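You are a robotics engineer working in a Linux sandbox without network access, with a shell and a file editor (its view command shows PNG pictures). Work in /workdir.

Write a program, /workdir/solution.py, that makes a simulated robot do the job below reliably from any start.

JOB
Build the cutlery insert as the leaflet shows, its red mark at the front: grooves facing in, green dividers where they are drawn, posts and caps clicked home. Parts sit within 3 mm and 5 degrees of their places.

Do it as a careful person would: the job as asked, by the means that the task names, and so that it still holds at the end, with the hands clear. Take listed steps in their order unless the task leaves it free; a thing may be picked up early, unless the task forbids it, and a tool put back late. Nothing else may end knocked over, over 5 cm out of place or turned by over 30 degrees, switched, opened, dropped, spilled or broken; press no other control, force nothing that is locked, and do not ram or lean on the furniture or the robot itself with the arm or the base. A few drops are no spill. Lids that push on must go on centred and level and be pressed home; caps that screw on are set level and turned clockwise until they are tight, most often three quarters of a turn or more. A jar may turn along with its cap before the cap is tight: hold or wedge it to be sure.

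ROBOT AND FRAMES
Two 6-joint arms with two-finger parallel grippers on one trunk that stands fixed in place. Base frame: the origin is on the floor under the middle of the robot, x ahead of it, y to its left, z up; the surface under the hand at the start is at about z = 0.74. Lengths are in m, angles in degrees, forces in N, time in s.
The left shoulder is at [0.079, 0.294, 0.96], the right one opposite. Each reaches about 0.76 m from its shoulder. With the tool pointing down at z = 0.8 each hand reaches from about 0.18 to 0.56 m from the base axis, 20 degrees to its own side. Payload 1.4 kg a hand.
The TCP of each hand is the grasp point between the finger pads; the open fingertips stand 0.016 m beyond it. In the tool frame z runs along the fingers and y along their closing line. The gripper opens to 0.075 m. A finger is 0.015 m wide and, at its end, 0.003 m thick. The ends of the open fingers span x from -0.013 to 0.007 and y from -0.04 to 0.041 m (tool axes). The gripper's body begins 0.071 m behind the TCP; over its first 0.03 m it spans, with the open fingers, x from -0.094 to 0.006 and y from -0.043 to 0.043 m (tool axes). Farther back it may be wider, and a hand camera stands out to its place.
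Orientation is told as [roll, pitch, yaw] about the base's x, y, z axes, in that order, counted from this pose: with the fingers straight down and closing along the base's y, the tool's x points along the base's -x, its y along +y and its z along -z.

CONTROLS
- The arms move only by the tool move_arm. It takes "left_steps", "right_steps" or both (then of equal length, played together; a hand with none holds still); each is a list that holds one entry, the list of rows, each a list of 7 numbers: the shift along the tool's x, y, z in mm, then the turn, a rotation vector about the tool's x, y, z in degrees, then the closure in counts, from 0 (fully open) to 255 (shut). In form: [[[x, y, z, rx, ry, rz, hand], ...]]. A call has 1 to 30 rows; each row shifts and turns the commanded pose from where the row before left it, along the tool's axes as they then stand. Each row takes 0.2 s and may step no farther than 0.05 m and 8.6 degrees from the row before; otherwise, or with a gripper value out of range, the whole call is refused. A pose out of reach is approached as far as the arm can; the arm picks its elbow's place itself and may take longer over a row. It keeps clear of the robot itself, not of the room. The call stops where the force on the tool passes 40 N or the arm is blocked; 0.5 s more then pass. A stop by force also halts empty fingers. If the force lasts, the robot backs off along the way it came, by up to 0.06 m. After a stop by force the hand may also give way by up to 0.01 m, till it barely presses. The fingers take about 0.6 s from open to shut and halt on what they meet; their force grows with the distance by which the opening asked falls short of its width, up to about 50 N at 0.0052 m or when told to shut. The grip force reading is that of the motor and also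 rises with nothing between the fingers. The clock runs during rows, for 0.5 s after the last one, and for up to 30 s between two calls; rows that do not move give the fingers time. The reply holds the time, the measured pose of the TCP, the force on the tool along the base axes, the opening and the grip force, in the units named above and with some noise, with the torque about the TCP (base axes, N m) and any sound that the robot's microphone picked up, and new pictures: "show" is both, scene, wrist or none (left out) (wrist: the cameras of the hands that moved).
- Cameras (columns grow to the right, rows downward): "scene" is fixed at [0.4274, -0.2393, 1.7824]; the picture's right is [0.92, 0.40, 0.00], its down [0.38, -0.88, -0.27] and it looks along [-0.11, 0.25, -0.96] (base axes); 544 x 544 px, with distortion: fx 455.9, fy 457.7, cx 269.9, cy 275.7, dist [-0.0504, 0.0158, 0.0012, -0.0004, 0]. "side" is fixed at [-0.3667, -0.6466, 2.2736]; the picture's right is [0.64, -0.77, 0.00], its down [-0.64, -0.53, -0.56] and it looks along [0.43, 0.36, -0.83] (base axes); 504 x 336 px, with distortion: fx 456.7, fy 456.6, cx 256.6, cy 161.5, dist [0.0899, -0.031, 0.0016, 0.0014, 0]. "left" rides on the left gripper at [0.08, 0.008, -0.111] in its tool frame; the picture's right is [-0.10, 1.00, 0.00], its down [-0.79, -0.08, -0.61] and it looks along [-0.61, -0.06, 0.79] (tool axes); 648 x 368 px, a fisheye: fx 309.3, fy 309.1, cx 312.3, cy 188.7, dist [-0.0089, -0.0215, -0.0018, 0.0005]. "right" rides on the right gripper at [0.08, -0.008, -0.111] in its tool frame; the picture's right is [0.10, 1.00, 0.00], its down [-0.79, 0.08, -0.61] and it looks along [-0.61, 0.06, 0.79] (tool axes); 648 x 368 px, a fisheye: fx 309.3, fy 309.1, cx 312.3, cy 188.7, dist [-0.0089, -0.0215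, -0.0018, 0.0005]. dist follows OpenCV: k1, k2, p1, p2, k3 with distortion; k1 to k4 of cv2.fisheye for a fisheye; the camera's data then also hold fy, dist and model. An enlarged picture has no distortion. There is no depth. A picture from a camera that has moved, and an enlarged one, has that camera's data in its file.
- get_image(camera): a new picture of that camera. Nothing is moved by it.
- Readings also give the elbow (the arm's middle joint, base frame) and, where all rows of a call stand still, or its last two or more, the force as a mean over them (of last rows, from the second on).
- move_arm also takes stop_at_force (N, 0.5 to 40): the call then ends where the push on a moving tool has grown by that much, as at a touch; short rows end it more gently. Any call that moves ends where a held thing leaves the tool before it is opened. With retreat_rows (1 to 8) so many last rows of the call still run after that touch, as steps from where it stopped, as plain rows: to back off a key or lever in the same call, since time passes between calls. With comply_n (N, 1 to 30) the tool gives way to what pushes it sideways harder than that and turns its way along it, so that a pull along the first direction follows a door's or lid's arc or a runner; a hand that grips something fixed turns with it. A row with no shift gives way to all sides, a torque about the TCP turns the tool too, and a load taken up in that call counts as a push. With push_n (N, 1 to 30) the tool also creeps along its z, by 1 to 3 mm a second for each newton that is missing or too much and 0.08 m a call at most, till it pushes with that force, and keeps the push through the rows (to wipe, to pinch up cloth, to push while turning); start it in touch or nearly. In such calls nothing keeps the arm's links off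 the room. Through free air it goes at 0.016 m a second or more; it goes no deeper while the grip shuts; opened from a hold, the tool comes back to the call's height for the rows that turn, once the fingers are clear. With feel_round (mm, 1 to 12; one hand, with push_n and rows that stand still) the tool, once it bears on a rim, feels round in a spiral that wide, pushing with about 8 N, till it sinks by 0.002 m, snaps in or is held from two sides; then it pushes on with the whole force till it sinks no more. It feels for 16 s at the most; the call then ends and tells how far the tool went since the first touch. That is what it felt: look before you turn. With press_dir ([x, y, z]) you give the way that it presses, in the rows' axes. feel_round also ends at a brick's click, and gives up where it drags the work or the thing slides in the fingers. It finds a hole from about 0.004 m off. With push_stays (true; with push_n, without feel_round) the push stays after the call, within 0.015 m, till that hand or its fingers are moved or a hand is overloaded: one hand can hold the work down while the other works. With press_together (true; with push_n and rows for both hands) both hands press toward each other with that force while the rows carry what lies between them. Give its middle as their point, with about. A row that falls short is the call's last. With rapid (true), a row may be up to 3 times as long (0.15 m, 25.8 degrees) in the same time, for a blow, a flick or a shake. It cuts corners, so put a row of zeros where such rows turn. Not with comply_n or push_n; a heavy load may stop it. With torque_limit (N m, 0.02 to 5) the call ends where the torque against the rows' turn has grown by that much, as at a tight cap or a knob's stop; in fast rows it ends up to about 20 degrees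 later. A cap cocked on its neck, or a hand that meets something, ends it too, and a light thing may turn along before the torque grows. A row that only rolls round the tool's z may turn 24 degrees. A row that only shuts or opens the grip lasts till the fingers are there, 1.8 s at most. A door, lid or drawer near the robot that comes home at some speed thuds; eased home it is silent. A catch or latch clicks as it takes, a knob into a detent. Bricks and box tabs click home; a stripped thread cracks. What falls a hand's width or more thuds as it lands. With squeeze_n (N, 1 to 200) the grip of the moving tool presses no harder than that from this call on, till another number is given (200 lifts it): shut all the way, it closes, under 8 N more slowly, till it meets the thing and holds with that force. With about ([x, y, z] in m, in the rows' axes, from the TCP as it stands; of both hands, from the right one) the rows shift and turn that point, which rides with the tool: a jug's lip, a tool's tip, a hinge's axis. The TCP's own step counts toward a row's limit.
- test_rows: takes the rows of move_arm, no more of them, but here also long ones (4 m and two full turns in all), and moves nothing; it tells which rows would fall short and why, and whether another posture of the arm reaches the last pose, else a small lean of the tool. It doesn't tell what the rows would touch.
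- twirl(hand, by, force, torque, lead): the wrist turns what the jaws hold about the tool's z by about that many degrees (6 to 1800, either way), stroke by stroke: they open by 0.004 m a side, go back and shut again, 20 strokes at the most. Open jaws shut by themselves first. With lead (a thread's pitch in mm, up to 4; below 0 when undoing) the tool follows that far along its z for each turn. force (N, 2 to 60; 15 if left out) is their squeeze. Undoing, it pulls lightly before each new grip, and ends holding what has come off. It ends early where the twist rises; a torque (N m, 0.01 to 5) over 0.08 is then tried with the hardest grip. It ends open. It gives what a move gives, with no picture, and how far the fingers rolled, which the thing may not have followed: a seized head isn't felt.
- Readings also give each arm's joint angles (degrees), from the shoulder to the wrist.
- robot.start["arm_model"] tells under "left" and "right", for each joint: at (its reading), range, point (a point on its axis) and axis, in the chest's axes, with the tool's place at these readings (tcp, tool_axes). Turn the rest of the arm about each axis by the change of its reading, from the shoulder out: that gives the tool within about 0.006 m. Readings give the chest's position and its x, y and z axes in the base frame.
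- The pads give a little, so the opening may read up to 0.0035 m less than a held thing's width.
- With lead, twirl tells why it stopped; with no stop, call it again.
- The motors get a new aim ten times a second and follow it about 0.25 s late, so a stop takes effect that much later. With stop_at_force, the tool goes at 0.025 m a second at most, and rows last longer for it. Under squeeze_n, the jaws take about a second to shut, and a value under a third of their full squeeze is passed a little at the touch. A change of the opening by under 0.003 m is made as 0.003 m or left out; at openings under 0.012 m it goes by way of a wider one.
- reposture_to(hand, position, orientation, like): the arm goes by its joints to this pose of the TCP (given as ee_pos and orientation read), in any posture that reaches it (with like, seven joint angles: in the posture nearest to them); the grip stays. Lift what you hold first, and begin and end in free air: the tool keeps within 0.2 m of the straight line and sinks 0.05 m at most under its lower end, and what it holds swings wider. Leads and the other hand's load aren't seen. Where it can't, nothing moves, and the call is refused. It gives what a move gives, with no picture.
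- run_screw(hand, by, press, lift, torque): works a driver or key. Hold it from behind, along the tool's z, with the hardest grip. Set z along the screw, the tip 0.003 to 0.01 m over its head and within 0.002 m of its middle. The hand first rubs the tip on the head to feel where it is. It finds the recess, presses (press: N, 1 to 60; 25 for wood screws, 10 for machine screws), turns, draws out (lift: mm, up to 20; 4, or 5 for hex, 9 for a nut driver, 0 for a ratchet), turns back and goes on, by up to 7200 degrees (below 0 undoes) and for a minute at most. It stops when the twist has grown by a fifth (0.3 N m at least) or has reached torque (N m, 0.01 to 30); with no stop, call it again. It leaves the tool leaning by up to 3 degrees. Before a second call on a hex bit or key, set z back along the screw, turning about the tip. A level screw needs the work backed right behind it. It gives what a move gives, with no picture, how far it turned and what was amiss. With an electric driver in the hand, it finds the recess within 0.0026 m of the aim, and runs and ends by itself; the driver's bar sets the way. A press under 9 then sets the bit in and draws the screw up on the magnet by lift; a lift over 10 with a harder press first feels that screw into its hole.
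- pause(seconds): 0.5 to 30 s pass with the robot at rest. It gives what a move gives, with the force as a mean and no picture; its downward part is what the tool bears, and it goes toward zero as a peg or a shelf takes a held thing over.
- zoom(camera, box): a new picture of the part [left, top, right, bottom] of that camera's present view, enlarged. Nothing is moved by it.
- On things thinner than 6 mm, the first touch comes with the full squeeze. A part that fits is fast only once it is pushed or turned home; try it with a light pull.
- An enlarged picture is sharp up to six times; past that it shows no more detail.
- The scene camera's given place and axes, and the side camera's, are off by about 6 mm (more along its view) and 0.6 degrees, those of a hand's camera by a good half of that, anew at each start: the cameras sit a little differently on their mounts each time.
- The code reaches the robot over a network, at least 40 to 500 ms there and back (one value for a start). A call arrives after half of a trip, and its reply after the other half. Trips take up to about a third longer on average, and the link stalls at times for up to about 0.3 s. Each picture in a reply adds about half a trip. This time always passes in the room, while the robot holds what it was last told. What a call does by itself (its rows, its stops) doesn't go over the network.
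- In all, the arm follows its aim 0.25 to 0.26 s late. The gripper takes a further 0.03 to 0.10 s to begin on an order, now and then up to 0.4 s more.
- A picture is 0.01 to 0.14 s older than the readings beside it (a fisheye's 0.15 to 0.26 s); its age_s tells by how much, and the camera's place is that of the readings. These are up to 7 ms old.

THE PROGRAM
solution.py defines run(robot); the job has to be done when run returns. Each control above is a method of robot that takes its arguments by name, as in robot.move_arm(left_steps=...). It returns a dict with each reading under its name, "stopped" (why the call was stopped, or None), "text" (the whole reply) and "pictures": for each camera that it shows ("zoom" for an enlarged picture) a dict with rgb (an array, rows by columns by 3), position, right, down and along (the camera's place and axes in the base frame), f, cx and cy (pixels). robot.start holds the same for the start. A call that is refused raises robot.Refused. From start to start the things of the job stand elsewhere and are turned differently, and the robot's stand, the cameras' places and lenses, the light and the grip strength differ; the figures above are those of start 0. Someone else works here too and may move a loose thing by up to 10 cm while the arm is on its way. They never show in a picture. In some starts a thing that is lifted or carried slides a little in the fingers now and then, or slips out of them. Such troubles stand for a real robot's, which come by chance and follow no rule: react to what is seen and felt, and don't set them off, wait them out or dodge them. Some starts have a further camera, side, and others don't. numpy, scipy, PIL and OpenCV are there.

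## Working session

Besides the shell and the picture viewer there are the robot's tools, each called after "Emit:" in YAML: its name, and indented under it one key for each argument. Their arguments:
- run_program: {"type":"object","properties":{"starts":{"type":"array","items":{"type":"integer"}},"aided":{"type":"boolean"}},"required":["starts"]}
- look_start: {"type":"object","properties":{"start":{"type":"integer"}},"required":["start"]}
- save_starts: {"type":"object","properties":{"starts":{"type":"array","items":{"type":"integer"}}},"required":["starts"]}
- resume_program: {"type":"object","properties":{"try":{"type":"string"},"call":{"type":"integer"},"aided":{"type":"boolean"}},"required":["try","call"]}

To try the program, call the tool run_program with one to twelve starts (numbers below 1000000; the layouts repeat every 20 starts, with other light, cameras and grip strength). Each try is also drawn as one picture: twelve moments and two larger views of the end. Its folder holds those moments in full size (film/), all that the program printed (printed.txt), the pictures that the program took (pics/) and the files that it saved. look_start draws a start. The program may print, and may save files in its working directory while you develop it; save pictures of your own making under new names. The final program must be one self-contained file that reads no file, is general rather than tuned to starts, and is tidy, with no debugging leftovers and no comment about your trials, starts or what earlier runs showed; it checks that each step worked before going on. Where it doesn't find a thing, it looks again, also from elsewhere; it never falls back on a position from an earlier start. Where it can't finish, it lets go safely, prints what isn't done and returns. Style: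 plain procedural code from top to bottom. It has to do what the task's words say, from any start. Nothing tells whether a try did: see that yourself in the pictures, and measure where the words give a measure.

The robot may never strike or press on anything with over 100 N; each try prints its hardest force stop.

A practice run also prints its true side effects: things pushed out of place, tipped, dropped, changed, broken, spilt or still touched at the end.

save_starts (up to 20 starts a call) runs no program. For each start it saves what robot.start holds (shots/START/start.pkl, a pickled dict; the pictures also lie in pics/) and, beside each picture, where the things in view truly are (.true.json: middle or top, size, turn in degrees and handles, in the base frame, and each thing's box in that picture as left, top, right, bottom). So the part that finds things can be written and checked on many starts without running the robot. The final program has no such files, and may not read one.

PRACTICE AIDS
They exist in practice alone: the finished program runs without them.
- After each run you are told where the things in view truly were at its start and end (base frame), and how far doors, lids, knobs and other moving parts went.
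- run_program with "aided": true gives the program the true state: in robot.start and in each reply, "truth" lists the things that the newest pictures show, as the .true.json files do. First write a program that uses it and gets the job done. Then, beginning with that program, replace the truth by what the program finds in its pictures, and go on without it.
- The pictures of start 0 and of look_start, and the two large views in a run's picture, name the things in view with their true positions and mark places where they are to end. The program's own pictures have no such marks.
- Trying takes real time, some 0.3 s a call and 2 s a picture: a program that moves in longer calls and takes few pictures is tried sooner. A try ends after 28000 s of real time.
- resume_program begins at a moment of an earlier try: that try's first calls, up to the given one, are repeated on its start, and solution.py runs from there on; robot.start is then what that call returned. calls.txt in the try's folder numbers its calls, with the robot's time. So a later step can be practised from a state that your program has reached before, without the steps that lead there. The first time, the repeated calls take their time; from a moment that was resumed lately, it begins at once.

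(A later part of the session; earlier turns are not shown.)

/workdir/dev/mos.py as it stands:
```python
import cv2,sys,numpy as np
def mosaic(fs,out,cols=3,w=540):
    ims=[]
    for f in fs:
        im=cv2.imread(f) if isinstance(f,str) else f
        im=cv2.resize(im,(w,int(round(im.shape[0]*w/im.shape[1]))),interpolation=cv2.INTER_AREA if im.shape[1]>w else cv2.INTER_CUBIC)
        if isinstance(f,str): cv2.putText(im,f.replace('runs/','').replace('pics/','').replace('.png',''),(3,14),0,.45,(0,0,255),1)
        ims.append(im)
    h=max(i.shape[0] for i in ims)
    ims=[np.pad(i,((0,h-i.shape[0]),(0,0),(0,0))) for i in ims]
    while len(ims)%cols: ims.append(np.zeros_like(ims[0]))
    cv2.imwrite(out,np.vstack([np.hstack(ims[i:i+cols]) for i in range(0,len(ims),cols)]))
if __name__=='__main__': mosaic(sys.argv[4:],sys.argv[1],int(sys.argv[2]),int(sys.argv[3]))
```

```bash
cd /workdir; cat src/90_run.py src/50_motion.py src/60_look.py
```

```text
# ---------------------------------------------------------------- the job

def seat(part):
    """Presses a part home with the fingertips if it stands proud or has not clicked."""
    end, clicking = part.home.frame, part.kind in CLICKING
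    for forces in ((24, 31, 37), (32, 38, 44), (38, 44, 48), None):
        proud = height_over(part, end)
        if proud < 1.8 * MM and (part.clicked or not clicking) or proud < 0.8 * MM and not forces:
            break
        if not forces:
            raise Trouble(f'the {part.kind} does not go home')
        arm, tip = touch(part)
        if not clicking:
            glide(arm, raised(true_tool(arm), min(-(part.pose - end)[2, 3], 0)), 0.004, False)
        part.clicked = press(arm, tip, forces if clicking else (7,)) or part.clicked
        if part.kind == 'post':
            set_fingers(arm, 20)
        glide(arm, raised(true_tool(arm), 0.025 + proud), 0.006, False)
        check_put(arm, part)
    part.pose, part.slack, part.done = end, spread(0.3, 0.3, 0.2, 0.3, 0.1, 0.15), True


def fit_in(kind, place, stations=()):
    """One step toward having a part of this kind at home in that place. Tells whether it is."""
    if any(part.done and norm(part.pose[:3, 3] - place.frame[:3, 3]) < 0.01 for part in world.parts): return True
    parts = [part for part in world.parts if part.kind == kind and not part.done]
    for part in parts:
        if part.home.final and not holder():
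            seat(part)
            return True
    if holder():
        parts, stations = [holder().part], [*stations, holder().part.home]
    if kind != 'cap' or gather_caps():
        route = best_route([part for part in parts if part.fallen] or parts, place, stations) or best_route(parts, place, stations)
        if not route:
            world.busy = parts[0]
            raise Trouble(f'no hand can bring a {kind} to its place')
        move(*route)
    return False


def back_off():
    """Lifts the hands clear. Fingers that hold nothing for sure are opened first."""
    for arm in world.arms.values():
        if arm.opening < 2 * MM:
            arm.part = None
        with suppress(Trouble):
            if not arm.part and arm.closure == 255 and arm.opening > 2 * MM:
                set_fingers(arm, opening_for(arm.opening / MM))
            lowest = (arm.part.pose if arm.part else raised(true_tool(arm), -0.016))[2, 3]
            if lowest < 0.075:
                glide(arm, raised(true_tool(arm), 0.08 - lowest), 0.008, False)


def recover():
    """After a setback: lifts the hands clear and finds the part that was being handled."""
    back_off()
    if holder():
        check_hold(holder())
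    elif world.busy and not world.busy.done:
        find_again(world.busy)


def persist(step, *arguments):
    """Repeats a step until it tells that all is done, recovering from what goes wrong on the way."""
    world.setbacks, world.busy, troubled = 0, None, False
    for _ in range(30):
        try:
            if troubled:
                recover()
            troubled = False
            if step(*arguments):
                return
        except Trouble as trouble:
            note('! trouble', trouble)
            world.setbacks, troubled = world.setbacks + 1, True
            if world.setbacks > 8:
                raise
    raise Trouble('the work does not get on')


def build(greens):
    corners, quarters, either = ((108, -138), (108, 138), (-108, -138), (-108, 138)), (0, 90, 180, 270), (0, 180)
    holes = [place_for(spot(x, y, 10), 9, quarters) for x, y in corners[2:]]
    on_plate = [place_for(spot(x, y, 10, yaw)) for x, y, yaw in product((-65, -45, -25, 0), (-35, 0, 35), range(-135, 136, 15))]
    grooves = [place_for(spot(0, -69, 10), 50, either)]
    near_grooves = [place_for(spot(-52, y, 10, 90), 50, either) for y in (-103.5, -34.5, 34.5)]
    leans = range(0, 25, 4)
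    for x, y in corners:
        persist(fit_in, 'post', place_for(spot(x, y, 10), 9, quarters, True), holes * (x > 0))
    world.parts[0].slack = spread(1, 1, 0.2, 0, 0, 0.1)  # from here on the posts are the finer marks
    persist(fit_in, 'long wall', place_for(spot(108, 0, 10, 90), 50, (0,), True, leans), on_plate)
    persist(fit_in, 'long wall', place_for(spot(-108, 0, 10, -90), 50, (0,), True), on_plate)
    persist(fit_in, 'short wall', place_for(spot(0, -138, 10, 0), 50, (0,), True), on_plate)
    persist(fit_in, 'short wall', place_for(spot(0, 138, 10, 180), 50, (0,), True), on_plate)
    for y in (69, 0, -69):
        persist(fit_in, 'pale divider', place_for(spot(0, y, 10), 50, either, True), grooves * (y > -69))
    for x, y in greens:
        persist(fit_in, 'green divider', place_for(spot(x, y, 10, 90), 50, either, True, leans), near_grooves)
    for x, y in corners:
        persist(fit_in, 'cap', place_for(spot(x, y, 60.7), 6.5, ANY_TURN, True))


def survey():
    """Finds the caps and the walls' grooved sides, and gets to know the hands. Gives the green dividers' places."""
    for wall in [part for part in world.parts if 'wall' in part.kind]:
        face_grooves(wall)
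    for y in (-0.1, -0.1, 0.1, 0.1):
        world.parts.append(new_part('cap', hunt('cap', (0.15, y, 0), True)))
    greens = green_places()
    for arm in world.arms.values():
        watch(arm)
        measure_fingertips(arm)
        watch(arm)
    return greens


def let_go():
    """Puts down what a hand still holds, and brings both hands clear."""
    back_off()
    route = holder() and best_route([holder().part], holder().part.home)
    if route:
        with suppress(Trouble):
            move(*route)
    arm = holder()
    if arm:
        drops = np.arange(0, 0.3, 0.002)
        room = clearance(pose(np.outer(drops, (0, 0, -1))) @ arm.part.pose, arm.part.shape.dots, arm.part)
        with suppress(Trouble):
            glide(arm, raised(true_tool(arm), -drops[np.argmax(room < 0.001)]), 0.006, False)
        arm.part = None
        back_off()
    for arm in world.arms.values():
        with suppress(Trouble):
            travel(arm, OUT_OF_VIEW)


def run(robot):
    start_up(robot)
    try:
        find_kit()
        greens = survey()
        persist(gather_caps)
        build(greens)
    except Trouble as trouble:
        missing = {kind: count - sum(part.done for part in world.parts if part.kind == kind) for kind, count in COUNTS.items()}
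        print(f'Stopped, as {trouble}. Not fitted:', ', '.join(f'{count} x {kind}' for kind, count in missing.items() if count))
    let_go()
# ---------------------------------------------------------------- moving

def other(arm):
    return world.arms['left' if arm.hand == 'right' else 'right']


def holder():
    """The arm that holds a part, or None."""
    return next((arm for arm in world.arms.values() if arm.part), None)


def rows_needed(step):
    return int(max(norm(step[:3]) / 0.048, norm(step[3:]) / (8.3 * DEG))) + 1


def send(arm, aims, rest=0):
    """Commands the arm through these joint angles, then lets it rest for some rows."""
    rows = []
    for q in aims:
        goal = links(arm.hand, np.clip(q, LIMITS[0] + (1, 1, 19, 1, 1, 1), LIMITS[1] - 1))[6]
        for left in range(rows_needed(untwist(inv(arm.aim) @ goal)), 0, -1):
            step = untwist(inv(arm.aim) @ goal) / left
            if norm(step[:3]) < 0.2 * MM:
                step[2] -= 0.4 * MM  # the robot leaves out rows that hardly move
            arm.aim = arm.aim @ twist(step)
            rows.append([*(step[:3] / MM).tolist(), *(step[3:] / DEG).tolist(), arm.closure])
    rows += [[0, 0, 0, 0, 0, 0, arm.closure]] * rest
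    for start in range(0, len(rows), 30):
        reply = world.robot.move_arm(**{arm.hand + '_steps': [rows[start:start + 30]]})
        take_readings(reply)
        if reply['stopped'] or 'out of reach' in reply['text']:
            rest_here(arm)
            raise Trouble(f"the {arm.hand} arm was stopped: {reply['stopped'] or 'out of reach'}")


def rest_here(arm):
    """Makes the pose that the arm has got to its command."""
    reply, hand = world.reply, arm.hand
    arm.aim = read_tool(reply, hand)
    with suppress(world.robot.Refused):
        take_readings(world.robot.reposture_to(hand=hand, position=list(reply[hand + '_ee_pos']), like=list(
            reply[hand + '_joint angles']), orientation=list(reply[hand + '_orientation'])))


def follow(arm, path, free=True):
    """Moves through these joint readings, leading each joint by as much as its friction holds it back."""
    ways, aims, last = np.zeros(6), [], arm.q
    for q in path:
        ways = np.where(abs(q - last) > 0.01, np.sign(q - last), ways)
        aims.append(q + arm.lead.mean(0) + ways * (arm.lead[1] - arm.lead[0]) / 2)
        last = q
    send(arm, aims, rest=1)
    if free:
        arm.lead += 0.35 * (last - arm.q) * np.array([ways < 0, ways > 0])
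        usual = np.array([-FRICTION, FRICTION])
        arm.lead = np.clip(arm.lead, usual - 1.3 * FRICTION, usual + 1.3 * FRICTION)


def glide(arm, goal, stride=0.012, free=True):
    """Moves the tool along a straight line."""
    now = true_tool(arm)
    step = untwist(inv(now) @ goal)
    count = int(max(norm(step[:3]) / stride, norm(step[3:]) / (4 * DEG))) + 1
    follow(arm, [joints_for(arm, now @ twist(step * (i + 1) / count)) for i in range(count)], free)


def point_slopes(arm, point):
    """Shift and turn of a point of the tool along the kit's axes, for a degree of each joint."""
    frames = links(arm.hand, arm.q)
    into_kit = true_tool(arm)[:3, :3] @ frames[6, :3, :3].T
    return np.kron(np.eye(2), into_kit) @ jacobian(arm.hand, frames, apply(frames[6], point))


def nudge(arm, point, error, weights):
    """One small correction, made with those joints that promise the least scatter."""
    slopes, error = weights @ point_slopes(arm, point), weights @ error
    noise = np.c_[inv(point_slopes(arm, np.zeros(3))) * SCATTER, np.diag([0.15, 0.1, 0.1, 0.1, 0.06, 0.06])]
    options = []
    for used in list(product((0, 1), repeat=6))[1:]:
        some = slopes * used
        change = np.linalg.solve(some.T @ some + 0.5 * np.eye(6), some.T @ error)
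        options.append((((some @ change - error) ** 4).sum() + 0.25 * norm(some @ noise) ** 2, change))
    follow(arm, [arm.q + min(options, key=first)[1]])


def steer(arm, goal, held, weights, tries=12):
    """Brings a frame that rides on the tool to its goal, until no weighted error is over one or something is in
    the way. Tells whether it was there already."""
    worst = []
    for attempt in range(tries):
        error = offset(goal, true_tool(arm) @ held)
        keep('steer', e=weights @ error, lead=arm.lead[1] - arm.lead[0])
        worst.append(abs(weights @ error).max())
        if worst[-1] < 1 + 0.05 * attempt or attempt > 1 and min(worst[-3:]) > max(4, 0.9 * max(worst[-3:])):
            break
        nudge(arm, held[:3, 3], error, weights)
    return attempt == 0


def set_fingers(arm, opening):
    """Opens the fingers to so many millimetres, or shuts them with 0."""
    arm.closure = int(np.clip(round(255 * (1 - opening / 75)), 0, 255))
    send(arm, [], rest=3)


@lru_cache
def hand_dots(opening):
    """Points along the edges of a hand whose fingers are so many millimetres apart."""
    edges = [edge for (low, z0), (high, z1) in hand_blocks(opening)
             for edge in (*rim(low, z0), *rim(high, z1), *np.stack([level(low, z0), level(high, z1)], 1))]
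    return np.unique(dots(edges, 12 * MM).round(4), axis=0)


def gaps(frames, points, hulls):
    """For each frame, the least distance from points that ride on it to the hulls."""
    points = frames[:, :3, :3] @ points.T + frames[:, :3, 3:]
    return np.min([(planes[:, :3] @ points + planes[:, 3:]).max(1).min(1) for planes in hulls], axis=0)


def clearance(tools, points, leave_out, hulls=()):
    """For each tool frame, the least distance from points of the tool to anything else."""
    parts = [part.shape.hull @ inv(part.pose) for part in world.parts if part is not leave_out]
    return gaps(tools, points, [*hulls, *parts, *SURROUNDINGS, ROBOT_STAND @ inv(world.base)])


def drawn_in(arm, q, height):
    """Joint readings with the tool this much higher, and nearer to the shoulder if the reach needs it."""
    tool = true_tool(arm, q)
    inward = shoulder(arm) - tool[:3, 3]
    inward = inward * (1, 1, 0) / norm(inward[:2])
    options = joints_for(arm, pose(np.outer(np.r_[0:0.1:0.01, 0:-0.12:-0.01], inward)) @ raised(tool, height))
    return options[np.argmax(joint_room(options) > 2)] if height else q


def joint_path(arm, corners):
    """Rows from corner to corner in joint space, easing in and out."""
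    path = []
    for a, b in zip(corners, corners[1:]):
        length = norm(links(arm.hand, a)[6, :3, 3] - links(arm.hand, b)[6, :3, 3])
        count = int(max(length / 0.025, abs(b - a).max() / 4.5) + 1.9)
        path += [a + (b - a) * (1 - np.cos(np.pi * (i + 1) / count)) / 2 for i in range(count) if abs(b - a).max() > 0]
    return path


def travel(arm, goal):
    """Moves through free air to these joint readings, going higher where something is in the way."""
    points = hand_dots(round(arm.opening / MM))
    if arm.part:
        points = np.r_[points, apply(arm.held, arm.part.shape.dots)]
    other_hand = solid(rectangle(-100, 105, -70, 70), -200, 16) @ inv(true_tool(other(arm)))
    options = []
    for rise, fall in sorted(product((0, 0.03, 0.06, 0.1), repeat=2), key=sum):
        path = joint_path(arm, [arm.q, drawn_in(arm, arm.q, rise), drawn_in(arm, goal, fall), goal])
        tools = np.array([true_tool(arm, q) for q in [arm.q] + path])
        room = clearance(tools, points, arm.part, [other_hand])
        wanted = [room[end] - 0.002 + 0.15 * norm(tools[:, :3, 3] - tools[end, :3, 3], axis=1) for end in (0, -1)]
        options.append(((np.minimum(np.minimum(*wanted), 0.02) - room).max(), path))
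        if options[-1][0] <= 0:
            break
    lacking, path = min(options, key=first)
    if lacking > 0: note('travel', arm.hand, 'lacking', round(lacking / MM))
    if lacking > 0.012:
        raise Trouble(f'the {arm.hand} arm finds no free way')
    follow(arm, path)


# ---------------------------------------------------------------- looking

OUT_OF_VIEW = np.array([-60., 0, 95, 70, 90, 0])
GOOD_FIT = 0.25


def box_corners(frame, x, y, z):
    return apply(frame, np.array(list(product(x, y, z))))


def standing_parts():
    return [part for part in world.parts if all(part is not arm.part for arm in world.arms.values())]


def find_kit():
    """Finds the kit in the scene camera's picture; this ties the kit's frame to the robot's."""
    for arm in world.arms.values():
        follow(arm, joint_path(arm, [arm.q, OUT_OF_VIEW]))
    given, best = camera_frame(world.cameras['scene']), (0, None)
    for x, y in product((0.46, 0.36, 0.56), (0, 0.12, -0.12)):
        world.base = inv(pose((x, y, 0.752)))
        view = enlarge('scene', world.base @ given, box_corners(np.eye(4), (-0.24, 0.24), (-0.42, 0.42), (0,)))
        for doubt in (spread(55, 45, 10, 0.4, 0.4, 3), spread(8, 8, 12, 0.5, 0.5, 1)):
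            shift, _, score = align([view], world.parts, np.eye(4), np.diag(doubt ** 2))
            view.frame = inv(shift) @ view.frame
        best = max(best, (score, view.frame), key=first)
        if score > 0.35:
            break
    if best[0] < GOOD_FIT:
        raise Trouble('the kit is not to be seen')
    world.scene = best[1]
    kit, eye = given @ inv(world.scene), given[:3, 3]
    origin = eye + (kit[:3, 3] - eye) * (0.752 - eye[2]) / (kit[2, 3] - eye[2])
    world.base = inv(pose(origin, turn('z', np.arctan2(kit[1, 0], kit[0, 0]) / DEG)))


def place_camera(arm, view, widen):
    """Learns from a view of the kit where that hand truly is. Tells whether the view pinned it down."""
    arm.doubt[LOCAL, LOCAL] += np.diag(spread(0.2, 0.2, 0.2, 0.05, 0.05, 0.05) ** 2)
    slopes = camera_slopes(arm)
    shift, doubt, score = align([view], standing_parts(), view.frame, slopes @ arm.doubt @ slopes.T * widen)
    if score > GOOD_FIT:
        learn_camera(arm, inv(shift) @ view.frame, doubt + np.diag(spread(0.05, 0.05, 0.05, 0.015, 0.015, 0.015) ** 2))
    return score > GOOD_FIT and np.diag(doubt)[:3].max() < (0.8 * MM) ** 2


def look(arm, points=None):
    """A picture from a hand's camera, of these points or of what is near the fingers, fitted to the kit."""
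    frame = true_camera(arm)
    view = enlarge(arm.hand, frame, apply(frame, [(-0.6, -0.53, 1), (0.6, 0.17, 1)]) if points is None else points)
    if not place_camera(arm, view, 2):
        frame = true_camera(arm)
        place_camera(arm, enlarge(arm.hand, frame, apply(frame, [(-1.3, -0.7, 1), (1.3, 0.5, 1)])), 4)
    view.frame, view.robot = true_camera(arm), robot_solids()
    if arm.part:
        arm.part.pose = true_tool(arm) @ arm.held
    return view


def tool_frame(position, yaw=0, tilt=0):
    """A tool frame with the fingers down, turned about the vertical and tilted about their closing line."""
    return pose(position, turn('z', yaw) @ turn('y', -np.asarray(tilt)) @ DOWN)


def watch_post(arm):
    """Joint readings at which the hand is out of the other's way and its camera sees the plate from the side."""
    s = SIDE[arm.hand]
    x, height, tilt = (v.ravel() for v in np.meshgrid((-0.12, -0.08, -0.04, 0), (0.26, 0.23, 0.2), (42, 38)))
    q = joints_for(arm, tool_frame(np.c_[x, 0 * x + 0.3 * s, height], -s * np.arctan2(0.3, -x) / DEG, tilt))
    return q[np.argmax(np.minimum(joint_room(q), 5))]


PLATE_ROOM = box_corners(np.eye(4), (-0.14, 0.14), (-0.17, 0.17), (0, 0.11))


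def watch(arm):
    if norm(arm.q - watch_post(arm)) > 12:
        travel(arm, watch_post(arm))
    return look(arm, PLATE_ROOM)


def fit_fingertips(arm, view):
    """How far the open fingertips lie from where the view should show them, and how well they fit."""
    outline = np.array([[(7, 6.1, -9.5), (7, 1.5, 15.5)], [(5, 0.2, 16.5), (-8, 0.2, 16.5)], [(-10, 0.2, 15.2), (-27, 0.3, -7)]])
    edges = np.concatenate([(outline * MM + (0, arm.opening / 2, 0)) * (1, side, 1) for side in (-1, 1)])
    view.robot = view.robot[:0]
    tool = view.frame @ inv(arm.mount)
    fingers = SimpleNamespace(pose=tool, slack=np.zeros(6), shape=SimpleNamespace(edges=edges, solids=view.robot))
    shift, _, score = align([view], [fingers], view.frame, np.diag(spread(3, 3, 4.5, 0.01, 0.01, 0.01) ** 2))
    return (inv(tool) @ shift @ tool)[:3, 3], score


def measure_fingertips(arm):
    """Corrects the camera's place on the hand from a picture of the open fingertips over the white plate."""
    for yaw in (25, 5, 45):
        travel(arm, joints_for(arm, tool_frame((-0.07, 0.06 * SIDE[arm.hand], 0.08), -yaw * SIDE[arm.hand], 15)))
        tips = box_corners(true_tool(arm), (-0.03, 0.025), (-0.055, 0.055), (0, 0.02))
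        error, score = fit_fingertips(arm, enlarge(arm.hand, true_tool(arm) @ arm.mount, tips))
        note('tips', arm.hand, -error / MM, round(score, 2), world.robot.z)
        if score > 0.6:
            arm.mount = pose(-error) @ arm.mount
            arm.errors[MOUNT][:3] = arm.doubt[MOUNT, :] = arm.doubt[:, MOUNT] = 0
            arm.doubt[MOUNT, MOUNT] = np.diag(spread(0.5, 0.5, 0.5, 0.4, 0.4, 0.4) ** 2)
            arm.doubt[LOCAL, LOCAL] += np.diag(spread(3, 3, 3, 0.3, 0.3, 0.3) ** 2)
            return


def start_up(robot):
    world.robot, world.reply, world.cameras = robot, robot.start, robot.start['pictures']
    world.arms = {hand: new_arm(hand, robot.start) for hand in SIDE}
    world.parts = [new_part('plate', np.eye(4))] + [
        new_part(kind, frame, 9 if kind == 'post' else 13) for kind in RACKS for frame in RACKS[kind]]
    world.base = inv(pose((0.46, 0, 0.752)))
```

```bash
cd /workdir; cat src/40_vision.py src/65_hunt.py; cat dev/debug.py dev/off.py dev/x4.py dev/x10.py
```

```text
# ---------------------------------------------------------------- fitting the parts' edges to pictures

def camera_frame(picture):
    return pose(picture['position'], np.c_[picture['right'], picture['down'], picture['along']])


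def to_pixels(picture, points):
    """Where points of the camera's frame appear."""
    flat = points[..., :2] / np.maximum(points[..., 2:], 0.01)
    if picture.get('model') == 'fisheye':
        size = norm(flat, axis=-1, keepdims=True) + 1e-9
        flat = flat * np.arctan(size) / size
    return flat * picture['f'] + (picture['cx'], picture['cy'])


def enlarge(camera, frame, points):
    """A new, enlarged picture of the part of a camera's view that holds these points."""
    whole = world.cameras[camera]
    size = np.array(whole['rgb'].shape[1::-1])
    pixels = np.clip(to_pixels(whole, apply(inv(frame), points)), 0, size)
    half = np.maximum(np.ptp(pixels, axis=0) / 2 + 4, size[0] / 12)
    middle = np.clip((pixels.min(0) + pixels.max(0)) / 2, np.minimum(half, size / 2), np.maximum(size - half, size / 2))
    box = np.r_[np.maximum(middle - half, 0), np.minimum(middle + half, size)]
    picture = world.robot.zoom(camera=camera, box=[int(v) for v in box])['pictures']['zoom']
    light = np.log(picture['rgb'].astype(np.float32) + 14)
    red, green, blue = np.moveaxis(light, 2, 0)
    tone = np.dstack([light.mean(2), 1.2 * (red - blue), 1.5 * (green - (red + blue) / 2)])
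    return SimpleNamespace(picture=picture, frame=frame, tone=cv2.GaussianBlur(tone, (0, 0), 0.7), maps={}, known=False,
                           size=np.array(tone.shape[1::-1]), robot=robot_solids())


def robot_solids():
    solids = []
    for arm in world.arms.values():
        tool = true_tool(arm)
        frames = tool @ inv(links(arm.hand, arm.q)[6]) @ links(arm.hand, arm.q)
        solids += [planes @ inv(frames[link]) for link, planes in LINK_SOLIDS.items()]
        solids += [(planes - (0, 0, 0, 1.4 * MM)) @ inv(tool) for planes in hand_solids(arm.opening / MM + 2)]
    return np.array(solids)


def hidden(eye, points, solids):
    """Which points a solid hides from the eye."""
    result = np.zeros(len(points), bool)
    for planes in solids:
        start = planes[:, :3] @ eye + planes[:, 3] + 0.4 * MM
        if start.max() < 8 * MM:
            continue  # the camera's own housing
        end = planes[:, :3] @ points.T + planes[:, 3:] + 0.4 * MM
        some = np.flatnonzero((end[start > 0] < 0).all(0) & ~result)
        start, end = start[:, None], end[:, some]
        crossing = start / np.where(start == end, 1e-9, start - end)
        result[some] = np.where(start > 0, crossing, 0).max(0) < np.where(end > 0, crossing, 1).min(0)
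    return result


def visible_edges(view, parts, shift):
    """Short pieces of the parts' edges that the view should show once they are shifted, and whose they are."""
    to_camera = inv(view.frame) @ shift
    edges = np.concatenate([apply(part.pose, part.shape.edges) for part in parts])
    depth = np.maximum(apply(to_camera, edges)[..., 2].mean(1), 0.06)
    counts = np.clip(np.round(norm(edges[:, 1] - edges[:, 0], axis=1) * view.picture['f'] / depth / 14), 1, 60).astype(int)
    edge = np.repeat(np.arange(len(edges)), counts)
    rank = np.arange(len(edge)) - np.repeat(np.cumsum(counts) - counts, counts)
    share = np.c_[rank + 0.1, rank + 0.9] / counts[edge, None]
    pieces = edges[edge, :1] + share[..., None] * (edges[edge, 1:] - edges[edge, :1])
    seen = apply(to_camera, pieces)
    pixels = to_pixels(view.picture, seen)
    shown = ((seen[..., 2] > 0.03).all(1) & ((pixels > 4) & (pixels < view.size - 5)).all((1, 2))
             & (norm(pixels[:, 1] - pixels[:, 0], axis=1) > 2.5))
    others = [part for part in world.parts if all(part is not one for one in parts)]
    solids = np.concatenate([part.shape.solids @ inv(part.pose) for part in parts]
                            + [part.shape.solids @ inv(part.pose) @ shift for part in others] + [view.robot @ shift])
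    shown[shown] = ~hidden(inv(to_camera)[:3, 3], pieces[shown].reshape(-1, 3), solids).reshape(-1, 2).any(1)
    return pieces[shown], np.repeat(np.arange(len(parts)), [len(part.shape.edges) for part in parts])[edge[shown]]


def edge_geometry(view, pieces, pivot):
    """The pieces' ends and normals in the picture, and how a twist about the pivot moves them across."""
    seen = apply(inv(view.frame), pieces)
    ends = to_pixels(view.picture, seen)
    along = ends[:, 1] - ends[:, 0]
    normals = along[:, ::-1] * (1, -1) / norm(along, axis=1, keepdims=True)
    middle, pivot = seen.mean(1), inv(view.frame) @ pivot
    slope = np.c_[normals, -(normals * middle[:, :2]).sum(1) / middle[:, 2]] * view.picture['f'] / middle[:, 2:]
    return ends, normals, np.c_[slope @ pivot[:3, :3], np.cross(middle - pivot[:3, 3], slope) @ pivot[:3, :3]]


def edge_nearness(view, blur):
    """For twelve directions, how near each pixel is to an edge of that direction."""
    if not view.maps:
        tone = cv2.GaussianBlur(view.tone, (0, 0), 0.8)
        gx, gy = cv2.Sobel(tone, cv2.CV_32F, 1, 0) / 4, cv2.Sobel(tone, cv2.CV_32F, 0, 1) / 4
        xx, yy, xy = (gx * gx).sum(2), (gy * gy).sum(2), (gx * gy).sum(2)
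        angle, size = np.arctan2(2 * xy, xx - yy) / 2, np.sqrt(xx + yy) * 1000
        found = cv2.Canny((size * np.cos(angle)).astype(np.int16), (size * np.sin(angle)).astype(np.int16),
                          35, 70, L2gradient=True) > 255 * view.known
        view.maps[0] = np.array([cv2.distanceTransform(
            (~found | (abs(np.sin(angle - way * np.pi / 12)) > 0.27)).astype(np.uint8), cv2.DIST_L2, 3) for way in range(12)])
    if blur not in view.maps:
        near = np.array([m - 0.7 * cv2.blur(m, (61, 61)) for m in np.exp(-0.5 * (view.maps[0] / blur) ** 2)])
        near[:, [0, -1]] = near[:, :, [0, -1]] = 0
        view.maps[blur] = near
    return view.maps[blur]


def search(views, parts, pivot, doubt, count=2000):
    """Coarse-to-fine search for the twist about the pivot that puts the parts on the views' edges."""
    random = np.random.default_rng(0)
    samples, slopes = [], []
    for view in views:
        pieces = random.permutation(visible_edges(view, parts, np.eye(4))[0])[:300 // len(views)]
        _, normals, slope = edge_geometry(view, pieces, pivot)
        ways = np.round(np.arctan2(normals[:, 1], normals[:, 0]) / np.pi * 12).astype(np.int32) % 12
        samples.append((view, apply(inv(pivot), pieces.mean(1)).T.astype(np.float32), ways))
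        slopes.append(slope)
    slopes = np.concatenate(slopes)
    if len(slopes) < 12:
        return np.zeros(6), 0
    stiffness, prior = slopes.T @ slopes / len(slopes), inv(doubt)

    def score(twists, blur):
        total = 0
        for view, points, ways in samples:
            frames = (inv(view.frame) @ pivot @ twist(twists)).astype(np.float32)
            seen = frames[:, :3, :3] @ points + frames[:, :3, 3:]
            scale = view.picture['f'] / np.maximum(seen[:, 2], 0.01)
            columns = np.clip(seen[:, 0] * scale + (view.picture['cx'] + 0.5), 0, view.size[0] - 1).astype(np.int32)
            rows = np.clip(seen[:, 1] * scale + (view.picture['cy'] + 0.5), 0, view.size[1] - 1).astype(np.int32)
            total = total + edge_nearness(view, blur)[ways, rows, columns].sum(1)
        return total / len(slopes) - 0.002 * (twists @ prior * twists).sum(1)

    twists = random.multivariate_normal(np.zeros(6), doubt * 1.5, count * 3)
    twists[0] = 0
    reach = np.sqrt(np.trace(stiffness @ doubt))
    for blur in [b for b in (20, 12, 8, 8, 5, 5, 3, 3, 2, 2) if b <= max(reach / 1.5, 3)]:
        twists = twists[np.argsort(-score(twists, blur))[:600]]
        best = []
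        while len(twists) and len(best) < 20:
            best.append(twists[0])
            apart = twists - twists[0]
            twists = twists[(apart @ stiffness * apart).sum(1) > (blur / 2) ** 2]
        steps = random.multivariate_normal(np.zeros(6), inv(stiffness * 7.4 / blur ** 2 + prior * 3), (count // len(best), len(best)))
        twists = np.r_[best, (steps + best).reshape(-1, 6)]
    scores = score(twists, 2)
    return twists[scores.argmax()], scores.max()


def edge_peaks(view, ends, normals):
    """Offsets and strengths of the edges that the picture shows across each piece."""
    steps = np.arange(-9, 9.01, 0.5)
    grid = (ends[:, None, :1] + np.linspace(0, 1, 7)[:, None, None] * (ends[:, None, 1:] - ends[:, None, :1])
            + steps[:, None] * normals[:, None, None]).reshape(len(ends), -1, 2).astype(np.float32)
    tones = cv2.remap(view.tone, grid[..., 0], grid[..., 1], cv2.INTER_LINEAR, borderMode=cv2.BORDER_REPLICATE)
    tones = tones.reshape(len(ends), 7, -1, 3).mean(1)
    change = norm(tones[:, 4:] - tones[:, :-4], axis=2)
    a, b, c = change[:, :-2], change[:, 1:-1], change[:, 2:]
    peak = (b > a) & (b >= c) & (b > 0.025)
    return peak * (steps[3:-3] + 0.25 * (a - c) / np.minimum(a - 2 * b + c, -1e-9)), peak * b / (b + 0.08)


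def align(views, parts, pivot, doubt):
    """Fits the parts to the views as one body in which each has its slack. Gives their shift, its doubt and a score."""
    six, score = search(views, parts, pivot, doubt)
    shift, found = pivot @ twist(six) @ inv(pivot), []
    for view in views:
        pieces, owners = visible_edges(view, parts, shift)
        if len(pieces):
            ends, normals, slopes = edge_geometry(view, apply(shift, pieces), pivot)
            found.append((owners, slopes, *edge_peaks(view, ends, normals)))
    if not score or not found:
        return np.eye(4), doubt, 0
    owners, slopes, offsets, strengths = (np.concatenate(column) for column in zip(*found))
    belongs = owners == np.arange(len(parts))[:, None]
    slack = np.array([carried(np.diag(part.slack ** 2), inv(pivot) @ part.pose) for part in parts]) * (len(parts) > 1)
    prior, step, own = inv(doubt), np.zeros(6), np.zeros((len(parts), 6))
    for width in np.repeat((2.5, 1.5, 1.0, 0.7), 6):
        expected = (slopes * (step + own)[owners]).sum(1, keepdims=True)
        weights = strengths * np.exp(-0.5 * ((offsets - expected) / width) ** 2)
        weights /= weights.sum(1, keepdims=True) + 0.15
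        hold = (belongs * weights.sum(1))[:, None] * slopes.T @ slopes
        pull = ((belongs * (weights * offsets).sum(1)) @ slopes)[..., None]
        soft = inv(np.eye(6) + hold @ slack)
        stiffness = (soft @ hold).sum(0) + prior
        step = np.linalg.solve(stiffness, (soft @ pull).sum(0)[:, 0] - prior @ six)
        own = (slack @ soft @ (pull - hold @ step[:, None]))[..., 0]
    return pivot @ twist(step) @ twist(six) @ inv(pivot), inv(stiffness), score


# ---------------------------------------------------------------- finding loose parts

HUNT = 0.11
SURE_FIT = {'post': 0.45, 'long wall': 0.45, 'short wall': 0.45, 'pale divider': 0.52, 'green divider': 0.56, 'cap': 0.68}
TABLE_SPOTS = np.array(list(product((-0.19, -0.03, 0.13), (-0.38, -0.19, 0, 0.19, 0.38), (0,))))


def part_room(part, frame, margin):
    x, y = part.shape.half + margin
    return box_corners(frame, (-x, x), (-y, y), (-margin, part.shape.top + margin))


def view_from(camera, points):
    return enlarge(camera, world.scene, points) if camera == 'scene' else look(world.arms[camera], points)


def free_view(camera):
    """Brings the arms to where that camera sees the table."""
    for arm in world.arms.values():
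        if arm.hand == camera:
            watch(arm)
        elif camera == 'scene' and norm(arm.q - OUT_OF_VIEW) > 12:
            travel(arm, OUT_OF_VIEW)


def views_round(points):
    """These points as the scene camera sees them, and the nearer hand from two sides."""
    free_view('scene')
    views, middle = [view_from('scene', points)], points.mean(0)
    arm = min(world.arms.values(), key=lambda arm: norm(middle - shoulder(arm)))
    ahead = middle - shoulder(arm)
    for side in (-1, 1):
        swing, tilt = np.array(list(product(range(40, -1, -10), range(-20, 51, 5)))).T
        tools = tool_frame(middle, np.arctan2(ahead[1], ahead[0]) / DEG + side * swing, tilt) @ pose((0.03, 0, -0.19))
        costs = strain(arm, tools) + abs(tilt - 10) / 20 - swing / 10
        costs[clearance(tools, hand_dots(75), None) < 0.02] = np.inf
        if costs.min() < np.inf:
            travel(arm, joints_for(arm, tools[costs.argmin()]))
            views.append(look(arm, points))
    return views


def fit_part(part, views, guesses, least=GOOD_FIT):
    """Corrects a part's pose from the views. Each guess is a pose, a pivot and a doubt. Tells whether it was found."""
    best, found = least, part.pose
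    for part.pose, pivot, doubt in guesses:
        shift, _, score = align(views, [part], pivot, np.diag(doubt ** 2))
        if score > best:
            best, found = score + 0.06, shift @ part.pose
        if score > max(least, 0.5):
            break
    part.pose = found
    return best > least


def ground(x, y):
    """The height of the plate, the board or the table."""
    return np.select([(abs(x) < 0.122) & (abs(y) < 0.152), (x > -0.14) & (x < 0.193) & (abs(y) < 0.386)], [0.01, 0], -0.012)


def resting_turns(kind):
    """A coarse choice of the ways in which a loose part can stand, lean or lie."""
    if kind == 'cap':
        return [np.eye(3)] + [turn('z', yaw) @ turn('y', pitch) for yaw, pitch in product(range(0, 360, 45), (30, 60, 90))]
    if kind == 'post':
        return [turn('z', yaw) @ turn('y', pitch) @ turn('z', spin)
                for yaw, pitch, spin in product(range(0, 360, 15), (0, 25, 50, 70, 90), (0, 45))]
    step, pitches = (12, (0, -30, 30)) if kind == 'green divider' else (3, (0,))
    return [turn('z', yaw) @ turn('y', pitch) @ turn('x', roll)
            for yaw, pitch, roll in product(range(0, 180, step), pitches, np.arange(-90, 90, 22.5))]


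def forget_known(view):
    """Makes the view blind to the edges of the parts whose places are known."""
    known = np.zeros(view.tone.shape[:2], np.uint8)
    pieces = to_pixels(view.picture, apply(inv(view.frame), visible_edges(view, world.parts, np.eye(4))[0]))
    cv2.polylines(known, np.round(pieces).astype(np.int32), False, 1, 3)
    view.known, view.maps = known > 0, {}


def overlaps(part, frame):
    """Whether the part would reach deep into a known one."""
    points = apply(frame, part.shape.middle + 0.7 * (part.shape.dots - part.shape.middle))
    return min((apply(inv(one.pose), points) @ one.shape.hull[:, :3].T + one.shape.hull[:, 3]).max(1).min()
               for one in world.parts) < -2.5 * MM


def likely_places(view, part, near, count):
    """Resting poses round a point at which the view shows edges like those of the part, the likeliest first."""
    body, step = part.shape, 0.003 if part.kind == 'cap' else 0.005
    x, y = np.mgrid[-HUNT:HUNT:step, -HUNT:HUNT:step] + np.reshape(near[:2], (2, 1, 1))
    floor, to_camera = np.stack([x, y, ground(x, y)], -1).reshape(-1, 3), inv(view.frame)
    grid = apply(to_camera, floor).astype(np.float32)
    nearness = edge_nearness(view, max(round(0.6 * step * view.picture['f'] / np.median(grid[:, 2])), 2))
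    lengths = np.cumsum(norm(body.edges[:, 1] - body.edges[:, 0], axis=1))
    edges = body.edges[np.searchsorted(lengths, np.linspace(0, 0.999, 130) * lengths[-1])]
    points = edges[:, 0] + (np.arange(130) * 0.618 % 1)[:, None] * (edges[:, 1] - edges[:, 0])
    found = []
    for rotation in resting_turns(part.kind):
        rest = pose(-rotation @ body.middle * (1, 1, 0) - (0, 0, (body.dots @ rotation[2]).min()), rotation)
        middle = pose(floor.mean(0)) @ rest
        shown = ~hidden(apply(inv(middle), view.frame[:3, 3]), points, body.solids)
        ends = to_pixels(view.picture, apply(to_camera @ middle, edges[shown]))
        ways = np.round(np.arctan2(*((ends[:, 1] - ends[:, 0]) * (-1, 1)).T) / np.pi * 12).astype(int) % 12
        pixels = to_pixels(view.picture, grid[:, None] + (apply(rest, points[shown]) @ to_camera[:3, :3].T).astype(np.float32))
        columns, rows = np.moveaxis(np.clip(pixels + 0.5, 0, view.size - 1).astype(np.int32), -1, 0)
        score = nearness[ways, rows, columns].mean(-1).reshape(x.shape)
        peaks = np.flatnonzero(score == cv2.dilate(score, np.ones((5, 5))))
        found += [(score.flat[i], pose(floor[i]) @ rest) for i in peaks[np.argsort(-score.flat[peaks])[:4]]]
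    places = []
    for _, frame in sorted(found, key=lambda option: -option[0]):
        alike = sum(norm(apply(frame, body.middle) - apply(place, body.middle)) < 0.012 for place in places)
        if len(places) < count and alike < 3 and not overlaps(part, frame):
            places.append(frame)
    return places


def settle(part, views, frame, doubt):
    """The score and the pose of the part's best fit to the views near a pose."""
    for scale in (1, 0.3):
        part.pose = frame
        pivot = pose(apply(frame, part.shape.middle), frame[:3, :3])
        shift, _, score = align(views, [part], pivot, np.diag((doubt * scale) ** 2))
        frame = shift @ frame
    return (0 if overlaps(part, frame) else score), frame


def locate(part, views, near):
    """The score and the pose of the part's best fit round a point. One view can only find what rests level."""
    for view in views:
        forget_known(view)
    sway = min(0.5 / part.shape.half[0], 12)
    doubt = spread(7, 7, 7, 12, sway, sway) if len(views) > 1 else spread(4, 4, 0.3, 0.1, 0.1, 2)
    starts = [frame for view in views for frame in likely_places(view, part, near, 8) if len(views) > 1 or frame[2, 2] > 0.99]
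    fits = [settle(part, views, frame, doubt) for frame in starts]
    note('fits', [round(float(f[0]), 2) for f in fits])
    return max(fits, key=first, default=(0, None))


def turned_over(part, frame, axis):
    middle = part.shape.middle
    return frame @ pose(middle, turn(axis, 180)) @ pose(-middle)


def marks_score(part, views, frame):
    """How well the views show the part's marks at a pose; middling if they are hidden."""
    part.pose = frame
    marks = SimpleNamespace(pose=frame, shape=SimpleNamespace(edges=part.shape.marks, solids=part.shape.solids))
    return search(views, [marks], frame, np.diag(spread(0.5, 0.3, 0.3, 0.1, 0.02, 0.05) ** 2), 100)[1] or 0.38


def right_way_round(part, views, frame):
    """Of the poses that look nearly alike, the one whose marks the views show."""
    if frame[2, 2] < 0:
        frame = turned_over(part, frame, 'y')
    if 'divider' in part.kind or part.kind == 'post' and frame[2, 2] > 0.7:
        return frame
    options = [frame, turned_over(part, frame, 'z' if 'wall' in part.kind else 'y')]
    if part.kind in CLICKING and len(views) > 1:
        options = [settle(part, views, option, spread(1, 1, 2, 1, 1, 1))[1] for option in options]
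    scores = [marks_score(part, views, option) for option in options]
    note('marks', part.kind, np.round(scores, 2))
    return options[np.argmax(scores)]


def face_grooves(wall):
    """Finds out which way a wall in the rack has its grooves."""
    views = [view_from('scene', part_room(wall, wall.pose, 0.01))]
    fit_part(wall, views, [(wall.pose, wall.pose, spread(1, 1, 0.3, 0.3, 0.1, 0.2))])
    if right_way_round(wall, views, wall.pose)[0, 0] < 0:
        wall.home.frame = turned_over(wall, wall.home.frame, 'z')
    wall.pose = wall.home.frame


def hunt(kind, near, at_a_glance=False):
    """The pose of a part that is not among the known ones: round a point, or else anywhere on the table."""
    part = new_part(kind, np.eye(4))
    spots = [near * np.array((1, 1, 0)), *sorted(TABLE_SPOTS, key=lambda at: norm(at - near))]
    for at, glance in [(spots[0], True)] * at_a_glance + [(at, False) for at in spots]:
        reach = HUNT + part.shape.half[0] / 2
        points = box_corners(pose(at), (-reach, reach), (-HUNT, HUNT), (0, 0.03))
        views = [view_from('scene', points)] if glance else views_round(points)
        score, frame = locate(part, views, at)
        if score > SURE_FIT[kind]:
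            frame = right_way_round(part, views, frame)
            note('! found', part.kind, len(views), round(score, 2), (apply(frame, part.shape.middle) / MM).round(), frame[2, :3].round(2))
            return frame
    raise Trouble(f'a {kind} is not to be found')


def find_again(part):
    """Looks for a part that may have been moved or dropped."""
    world.parts = [one for one in world.parts if one is not part]
    part.pose = hunt(part.kind, apply(part.pose, part.shape.middle))
    world.parts.append(part)
    home = part.home.frame
    shifted = norm((part.pose - home)[:2, 3]) > 4 * MM or part.pose[2, 3] > home[2, 3] + max(part.home.entry, 3 * MM)
    if shifted or part.pose[2, 2] < 0.99:
        part.home, part.fallen, part.clicked = place_for(part.pose), True, False


# ---- development only
import pickle, time
np.set_printoptions(precision=2, suppress=True, linewidth=170)
LOG = []
class Spy:
    def __init__(self, robot):
        self.r = robot; self.start = robot.start; self.Refused = robot.Refused; self.n = 0; self.z = 0
    def __getattr__(self, name):
        def f(**k):
            r = getattr(self.r, name)(**k); self.n += 1
            if name == 'zoom': self.z += 1; r['pictures']['zoom']['n'] = self.z
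            else:
                LOG.append(dict(k='call', n=self.n, name=name, args={a: b for a, b in k.items() if not a.endswith('steps')}, text=r['text'], stopped=r['stopped'], truth=r.get('truth')))
            return r
        return f
def note(*a):
    LOG.append(dict(k='note', n=world.robot.n, text=' '.join(str(x) for x in a)))
def keep(k, **e): LOG.append(dict(k=k, n=world.robot.n, **e))
def mmdeg(six): return np.r_[six[:3] / MM, six[3:] / DEG]
_align = align
def align(views, parts, pivot, doubt):
    t = time.process_time(); shift, cov, score = _align(views, parts, pivot, doubt)
    keep('fit', what=getattr(parts[0], 'kind', 'fingers') if len(parts) == 1 else 'kit', score=score, six=mmdeg(untwist(inv(pivot) @ shift @ pivot)), sd=mmdeg(np.sqrt(np.diag(cov))), prior=mmdeg(np.sqrt(np.diag(doubt))), t=time.process_time() - t,
         views=[(v.picture.get('n'), to_pixels(v.picture, apply(inv(v.frame) @ shift, visible_edges(v, parts, shift)[0])).astype(np.float16), v.frame) for v in views], pose=shift @ parts[0].pose)
    return shift, cov, score
def dump():
    pickle.dump(LOG, open('log.pkl', 'wb')); pickle.dump(CHECK, open('check.pkl', 'wb'))
def kit_truth(robot):
    t = [t for t in robot.start['truth'] if t['name'] == 'pale long divider']; g = [t for t in robot.start['truth'] if t['name'] == 'green cross divider']
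    return np.array([t[0]['centre'][0], g[0]['centre'][1] + .212, .752])
def close_up(part):
    arm = [a for a in world.arms.values() if a.part is part] or [min(world.arms.values(), key=lambda a: norm(true_tool(a)[:3, 3] - part.pose[:3, 3]))]
    o = other(arm[0]); enlarge(o.hand, true_camera(o), part_room(part, raised(part.pose, -.015), .015)); note('close-up', world.robot.z)
CHECK = {}
def checkpoint():
    d = {k: v for k, v in vars(world).items() if k not in ('robot', 'reply')}
    d['cameras'] = {k: dict(p, rgb=np.zeros(p['rgb'].shape[:2] + (0,))) for k, p in world.cameras.items()}
    CHECK[world.robot.n] = pickle.dumps(d); note('checkpoint', world.robot.n, 'calls+zooms')
def restore(robot, blob):
    import base64
    vars(world).update(pickle.loads(base64.b64decode(blob))); world.robot = Spy(robot); world.reply = robot.start
    for p in world.parts: p.shape = SHAPES[p.kind]; p.fallen = getattr(p, 'fallen', False)
"""offline views from saved zooms"""
from plan import *
import json
np.set_printoptions(precision=2,suppress=True,linewidth=170)
def note(*a): print(*a)
def mmdeg(six): return np.r_[six[:3] / MM, six[3:] / DEG]
def load(run):
    r,s=run.split('_');d='/workdir/runs/%03d_start%s'%(int(r),s)
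    return pickle.load(open(d+'/log.pkl','rb')),sorted(glob.glob(d+'/pics/*zoom.png'),key=lambda f:int(f.split('/')[-1].split('_')[0])),pickle.load(open(d+'/check.pkl','rb'))
def view_of(Z,n,frame):
    p=json.load(open(Z[n-1][:-3]+'json'));p['rgb']=cv2.imread(Z[n-1])[...,::-1];p['n']=n
    light = np.log(p['rgb'].astype(np.float32) + 14)
    red, green, blue = np.moveaxis(light, 2, 0)
    tone = np.dstack([light.mean(2), 1.2 * (red - blue), 1.5 * (green - (red + blue) / 2)])
    return SimpleNamespace(picture=p, frame=frame, tone=cv2.GaussianBlur(tone, (0, 0), 0.7), maps={},known=False,size=np.array(tone.shape[1::-1]), robot=robot_solids())
def at(C,n):
    vars(world).update(pickle.loads(C[n]))
    for p in world.parts: p.shape=SHAPES[p.kind]
import plan;plan.note=note;plan.mmdeg=mmdeg
def overlay(views,parts,name='/workdir/v/a.png',k=2,box=None):
    ims=[]
    for v in views:
        im=(255*(cv2.resize(v.picture['rgb'][...,::-1].copy(),None,fx=k,fy=k,interpolation=cv2.INTER_CUBIC)/255.)**.6).astype(np.uint8)
        u=to_pixels(v.picture,apply(inv(v.frame),visible_edges(v,parts,np.eye(4))[0]))
        for p,q in (u+.5)*k-.5: cv2.line(im,tuple(int(a*16) for a in p*.75+q*.25),tuple(int(a*16) for a in p*.25+q*.75),(0,255,0),1,cv2.LINE_AA,4)
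        ims.append(im if box is None else im[box[1]*k:box[3]*k,box[0]*k:box[2]*k])
    cv2.imwrite(name,np.hstack(ims))
_run = run
def run(robot):
    try:
        if BLOB:
            restore(robot, BLOB); persist(gather_caps); build(world.greens); let_go()
        else: _run(Spy(robot))
    except Trouble as t:
        note('TROUBLE', t); print(t)
    finally:
        dump()
_survey = survey
def survey():
    world.greens = _survey(); return world.greens
# the real run, with drops put in
_put = put
DROPPED = {}
def put(part, carry):
    rnd = world.rnd; k = part.kind[-4:] if 'wall' in part.kind else part.kind
    n = DROPPED[k] = DROPPED.get(k, 0) + 1
    if n == world.when[k]:
        arm = carry.arm
        goal = raised(carry.mouth, 0.02) @ inv(arm.held)
        way = (goal - true_tool(arm))[:3, 3] * (1, 1, 0); share = rnd.choice([0, .05, .12, .25, .6])
        up = rnd.uniform(0.0, .03) if share == 0 else rnd.uniform(.03, .05)
        with suppress(Trouble):
            follow(arm, joint_path(arm, [arm.q, drawn_in(arm, arm.q, up)]))
            if share: follow(arm, joint_path(arm, [arm.q, arm.q + share * (drawn_in(arm, joints_for(arm, goal), .02) - arm.q)]))
        note('! DROP', part.kind, share, (part.pose[:3, 3] / MM).round())
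        set_fingers(arm, carry.width + 3); set_fingers(arm, 0)
        raise Trouble('dropped')
    _put(part, carry)
_run = run
def run(robot):
    try:
        if BLOB:
            restore(robot, BLOB); world.when = dict.fromkeys(world.when, 0); persist(gather_caps); build(world.greens); let_go()
        else:
            world.rnd = rnd = np.random.default_rng(int(robot.start['left_ee_pos'][0] * 1e4) + int(robot.start['right_ee_pos'][1] * 1e4) + 9000)
            world.when = {k: rnd.integers(1, n + 1) for k, n in (('post', 4), ('wall', 4), ('pale divider', 3), ('green divider', 5), ('cap', 6))}
            _run(Spy(robot))
    except Trouble as t:
        note('TROUBLE', t); print(t)
    finally:
        dump()
_survey = survey
def survey():
    world.greens = _survey(); return world.greens
```

```bash
cd /workdir; python3 dev/show.py 29_1 860 1100 -k note | cut -c1-220 | grep -v -E "hover|landed|seen in|close-up|fits" | head -70
```

```text
n873 pressed 20 2 True [-3.7, -0.1, -1.7] [-0.1  0.2  0.7 -1.1 -0.   0. ]
n873 seated [-0.49  0.04 -0.12 -1.12  0.73  0.17] [-3.7, -0.1, -1.7]
n877 put cap [ 0.54  0.16 -0.14  0.07  0.09 -0.  ]
n877 checkpoint 877 calls+zooms
n877 carry cap left 0.2 lean 0 w 28.0 grip [ 4.51  1.21 19.93] [-165.  -20.    0.] to [108. 138.]
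n886 gripped 26.2 [-0.01 -0.05 -0.22 -0.31 -0.15 -0.2 ]
n889 travel left lacking 0
n902 pressed 20 2 False [-3.3, 0.7, 0.2] [ 0.  -0.2  0.6 -0.7  0.1  0. ]
n903 pressed 26 3 True [-4.1, 1.6, -2.2] [ 0.  -0.1  0.7 -0.8 -0.1  0. ]
n903 seated [-0.02  0.4   0.07 -0.53 -0.11  1.97] [-4.1, 1.6, -2.2]
n907 put cap [ 0.19 -0.01 -0.11  0.13 -0.06  0.  ]
n907 ! trouble no hand can bring a cap to its place
n915 marks cap [0.38 0.05]
n915 ! found cap 3 0.87 [-178.  109.   -6.] [-0.  0.  1.]
n915 ! trouble no hand can bring a cap to its place
n922 marks cap [0.38 0.1 ]
n922 ! found cap 3 0.86 [-178.   40.   -6.] [-0. -0.  1.]
n922 checkpoint 922 calls+zooms
n922 carry cap right 2.1 lean 0 w 28.0 grip [-6.62  6.62 18.76] [-45. -45.   0.] to [-108. -138.]
n926 travel right lacking 0
n935 gripped 26.2 [-1.82 -0.08 -0.23  0.4  -0.26 -0.27]
n939 travel right lacking 0
n954 pressed 20 3 False [-3.5, -0.7, 1.6] [-0.3  0.3 -0.  -0.4 -0.7 -0.2]
n955 pressed 26 3 True [-0.1, 0.9, -1.0] [-0.2  0.5  0.  -0.4 -0.6 -0.5]
n955 seated [-1.48 -1.62 -0.14 -1.42 -1.33 -0.  ] [-0.1, 0.9, -1.0]
n959 put cap [ 0.52  0.05  0.1  -0.02 -0.44 -0.  ]
n959 ! trouble no hand can bring a cap to its place
n967 marks cap [0.38 0.09]
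n967 ! found cap 3 0.88 [-178.  109.   -6.] [0. 0. 1.]
n967 ! trouble no hand can bring a cap to its place
n974 marks cap [0.38 0.07]
n974 ! found cap 3 0.88 [-178.  109.   -6.] [-0. -0.  1.]
n974 ! trouble no hand can bring a cap to its place
n981 marks cap [0.38 0.08]
n981 ! found cap 3 0.88 [-178.  109.   -6.] [-0. -0.  1.]
n981 checkpoint 981 calls+zooms
n981 carry cap right 2.0 lean 0 w 28.0 grip [-0.   -6.6  19.86] [ 90. -30.   0.] to [-108.  138.]
n993 gripped 26.6 [-1.33 -0.41 -0.68  0.29 -0.51  0.22]
n996 travel right lacking 0
n1014 pressed 20 3 False [-2.3, -1.8, 2.3] [-0.1 -0.2  0.5 -0.7 -0.3  0.1]
n1015 pressed 26 3 False [1.7, 2.2, 2.4] [-0.2 -0.3  0.8 -1.1 -0.6  0.1]
n1016 pressed 32 4 True [-2.6, -2.9, -1.7] [-0.2 -0.1  0.7 -1.  -0.6  0.1]
n1016 seated [-0.52 -0.38 -0.11 -0.79 -0.17 -0.84] [-2.6, -2.9, -1.7]
n1020 put cap [ 0.55  0.2  -0.14  0.27 -0.15 -0.  ]
```

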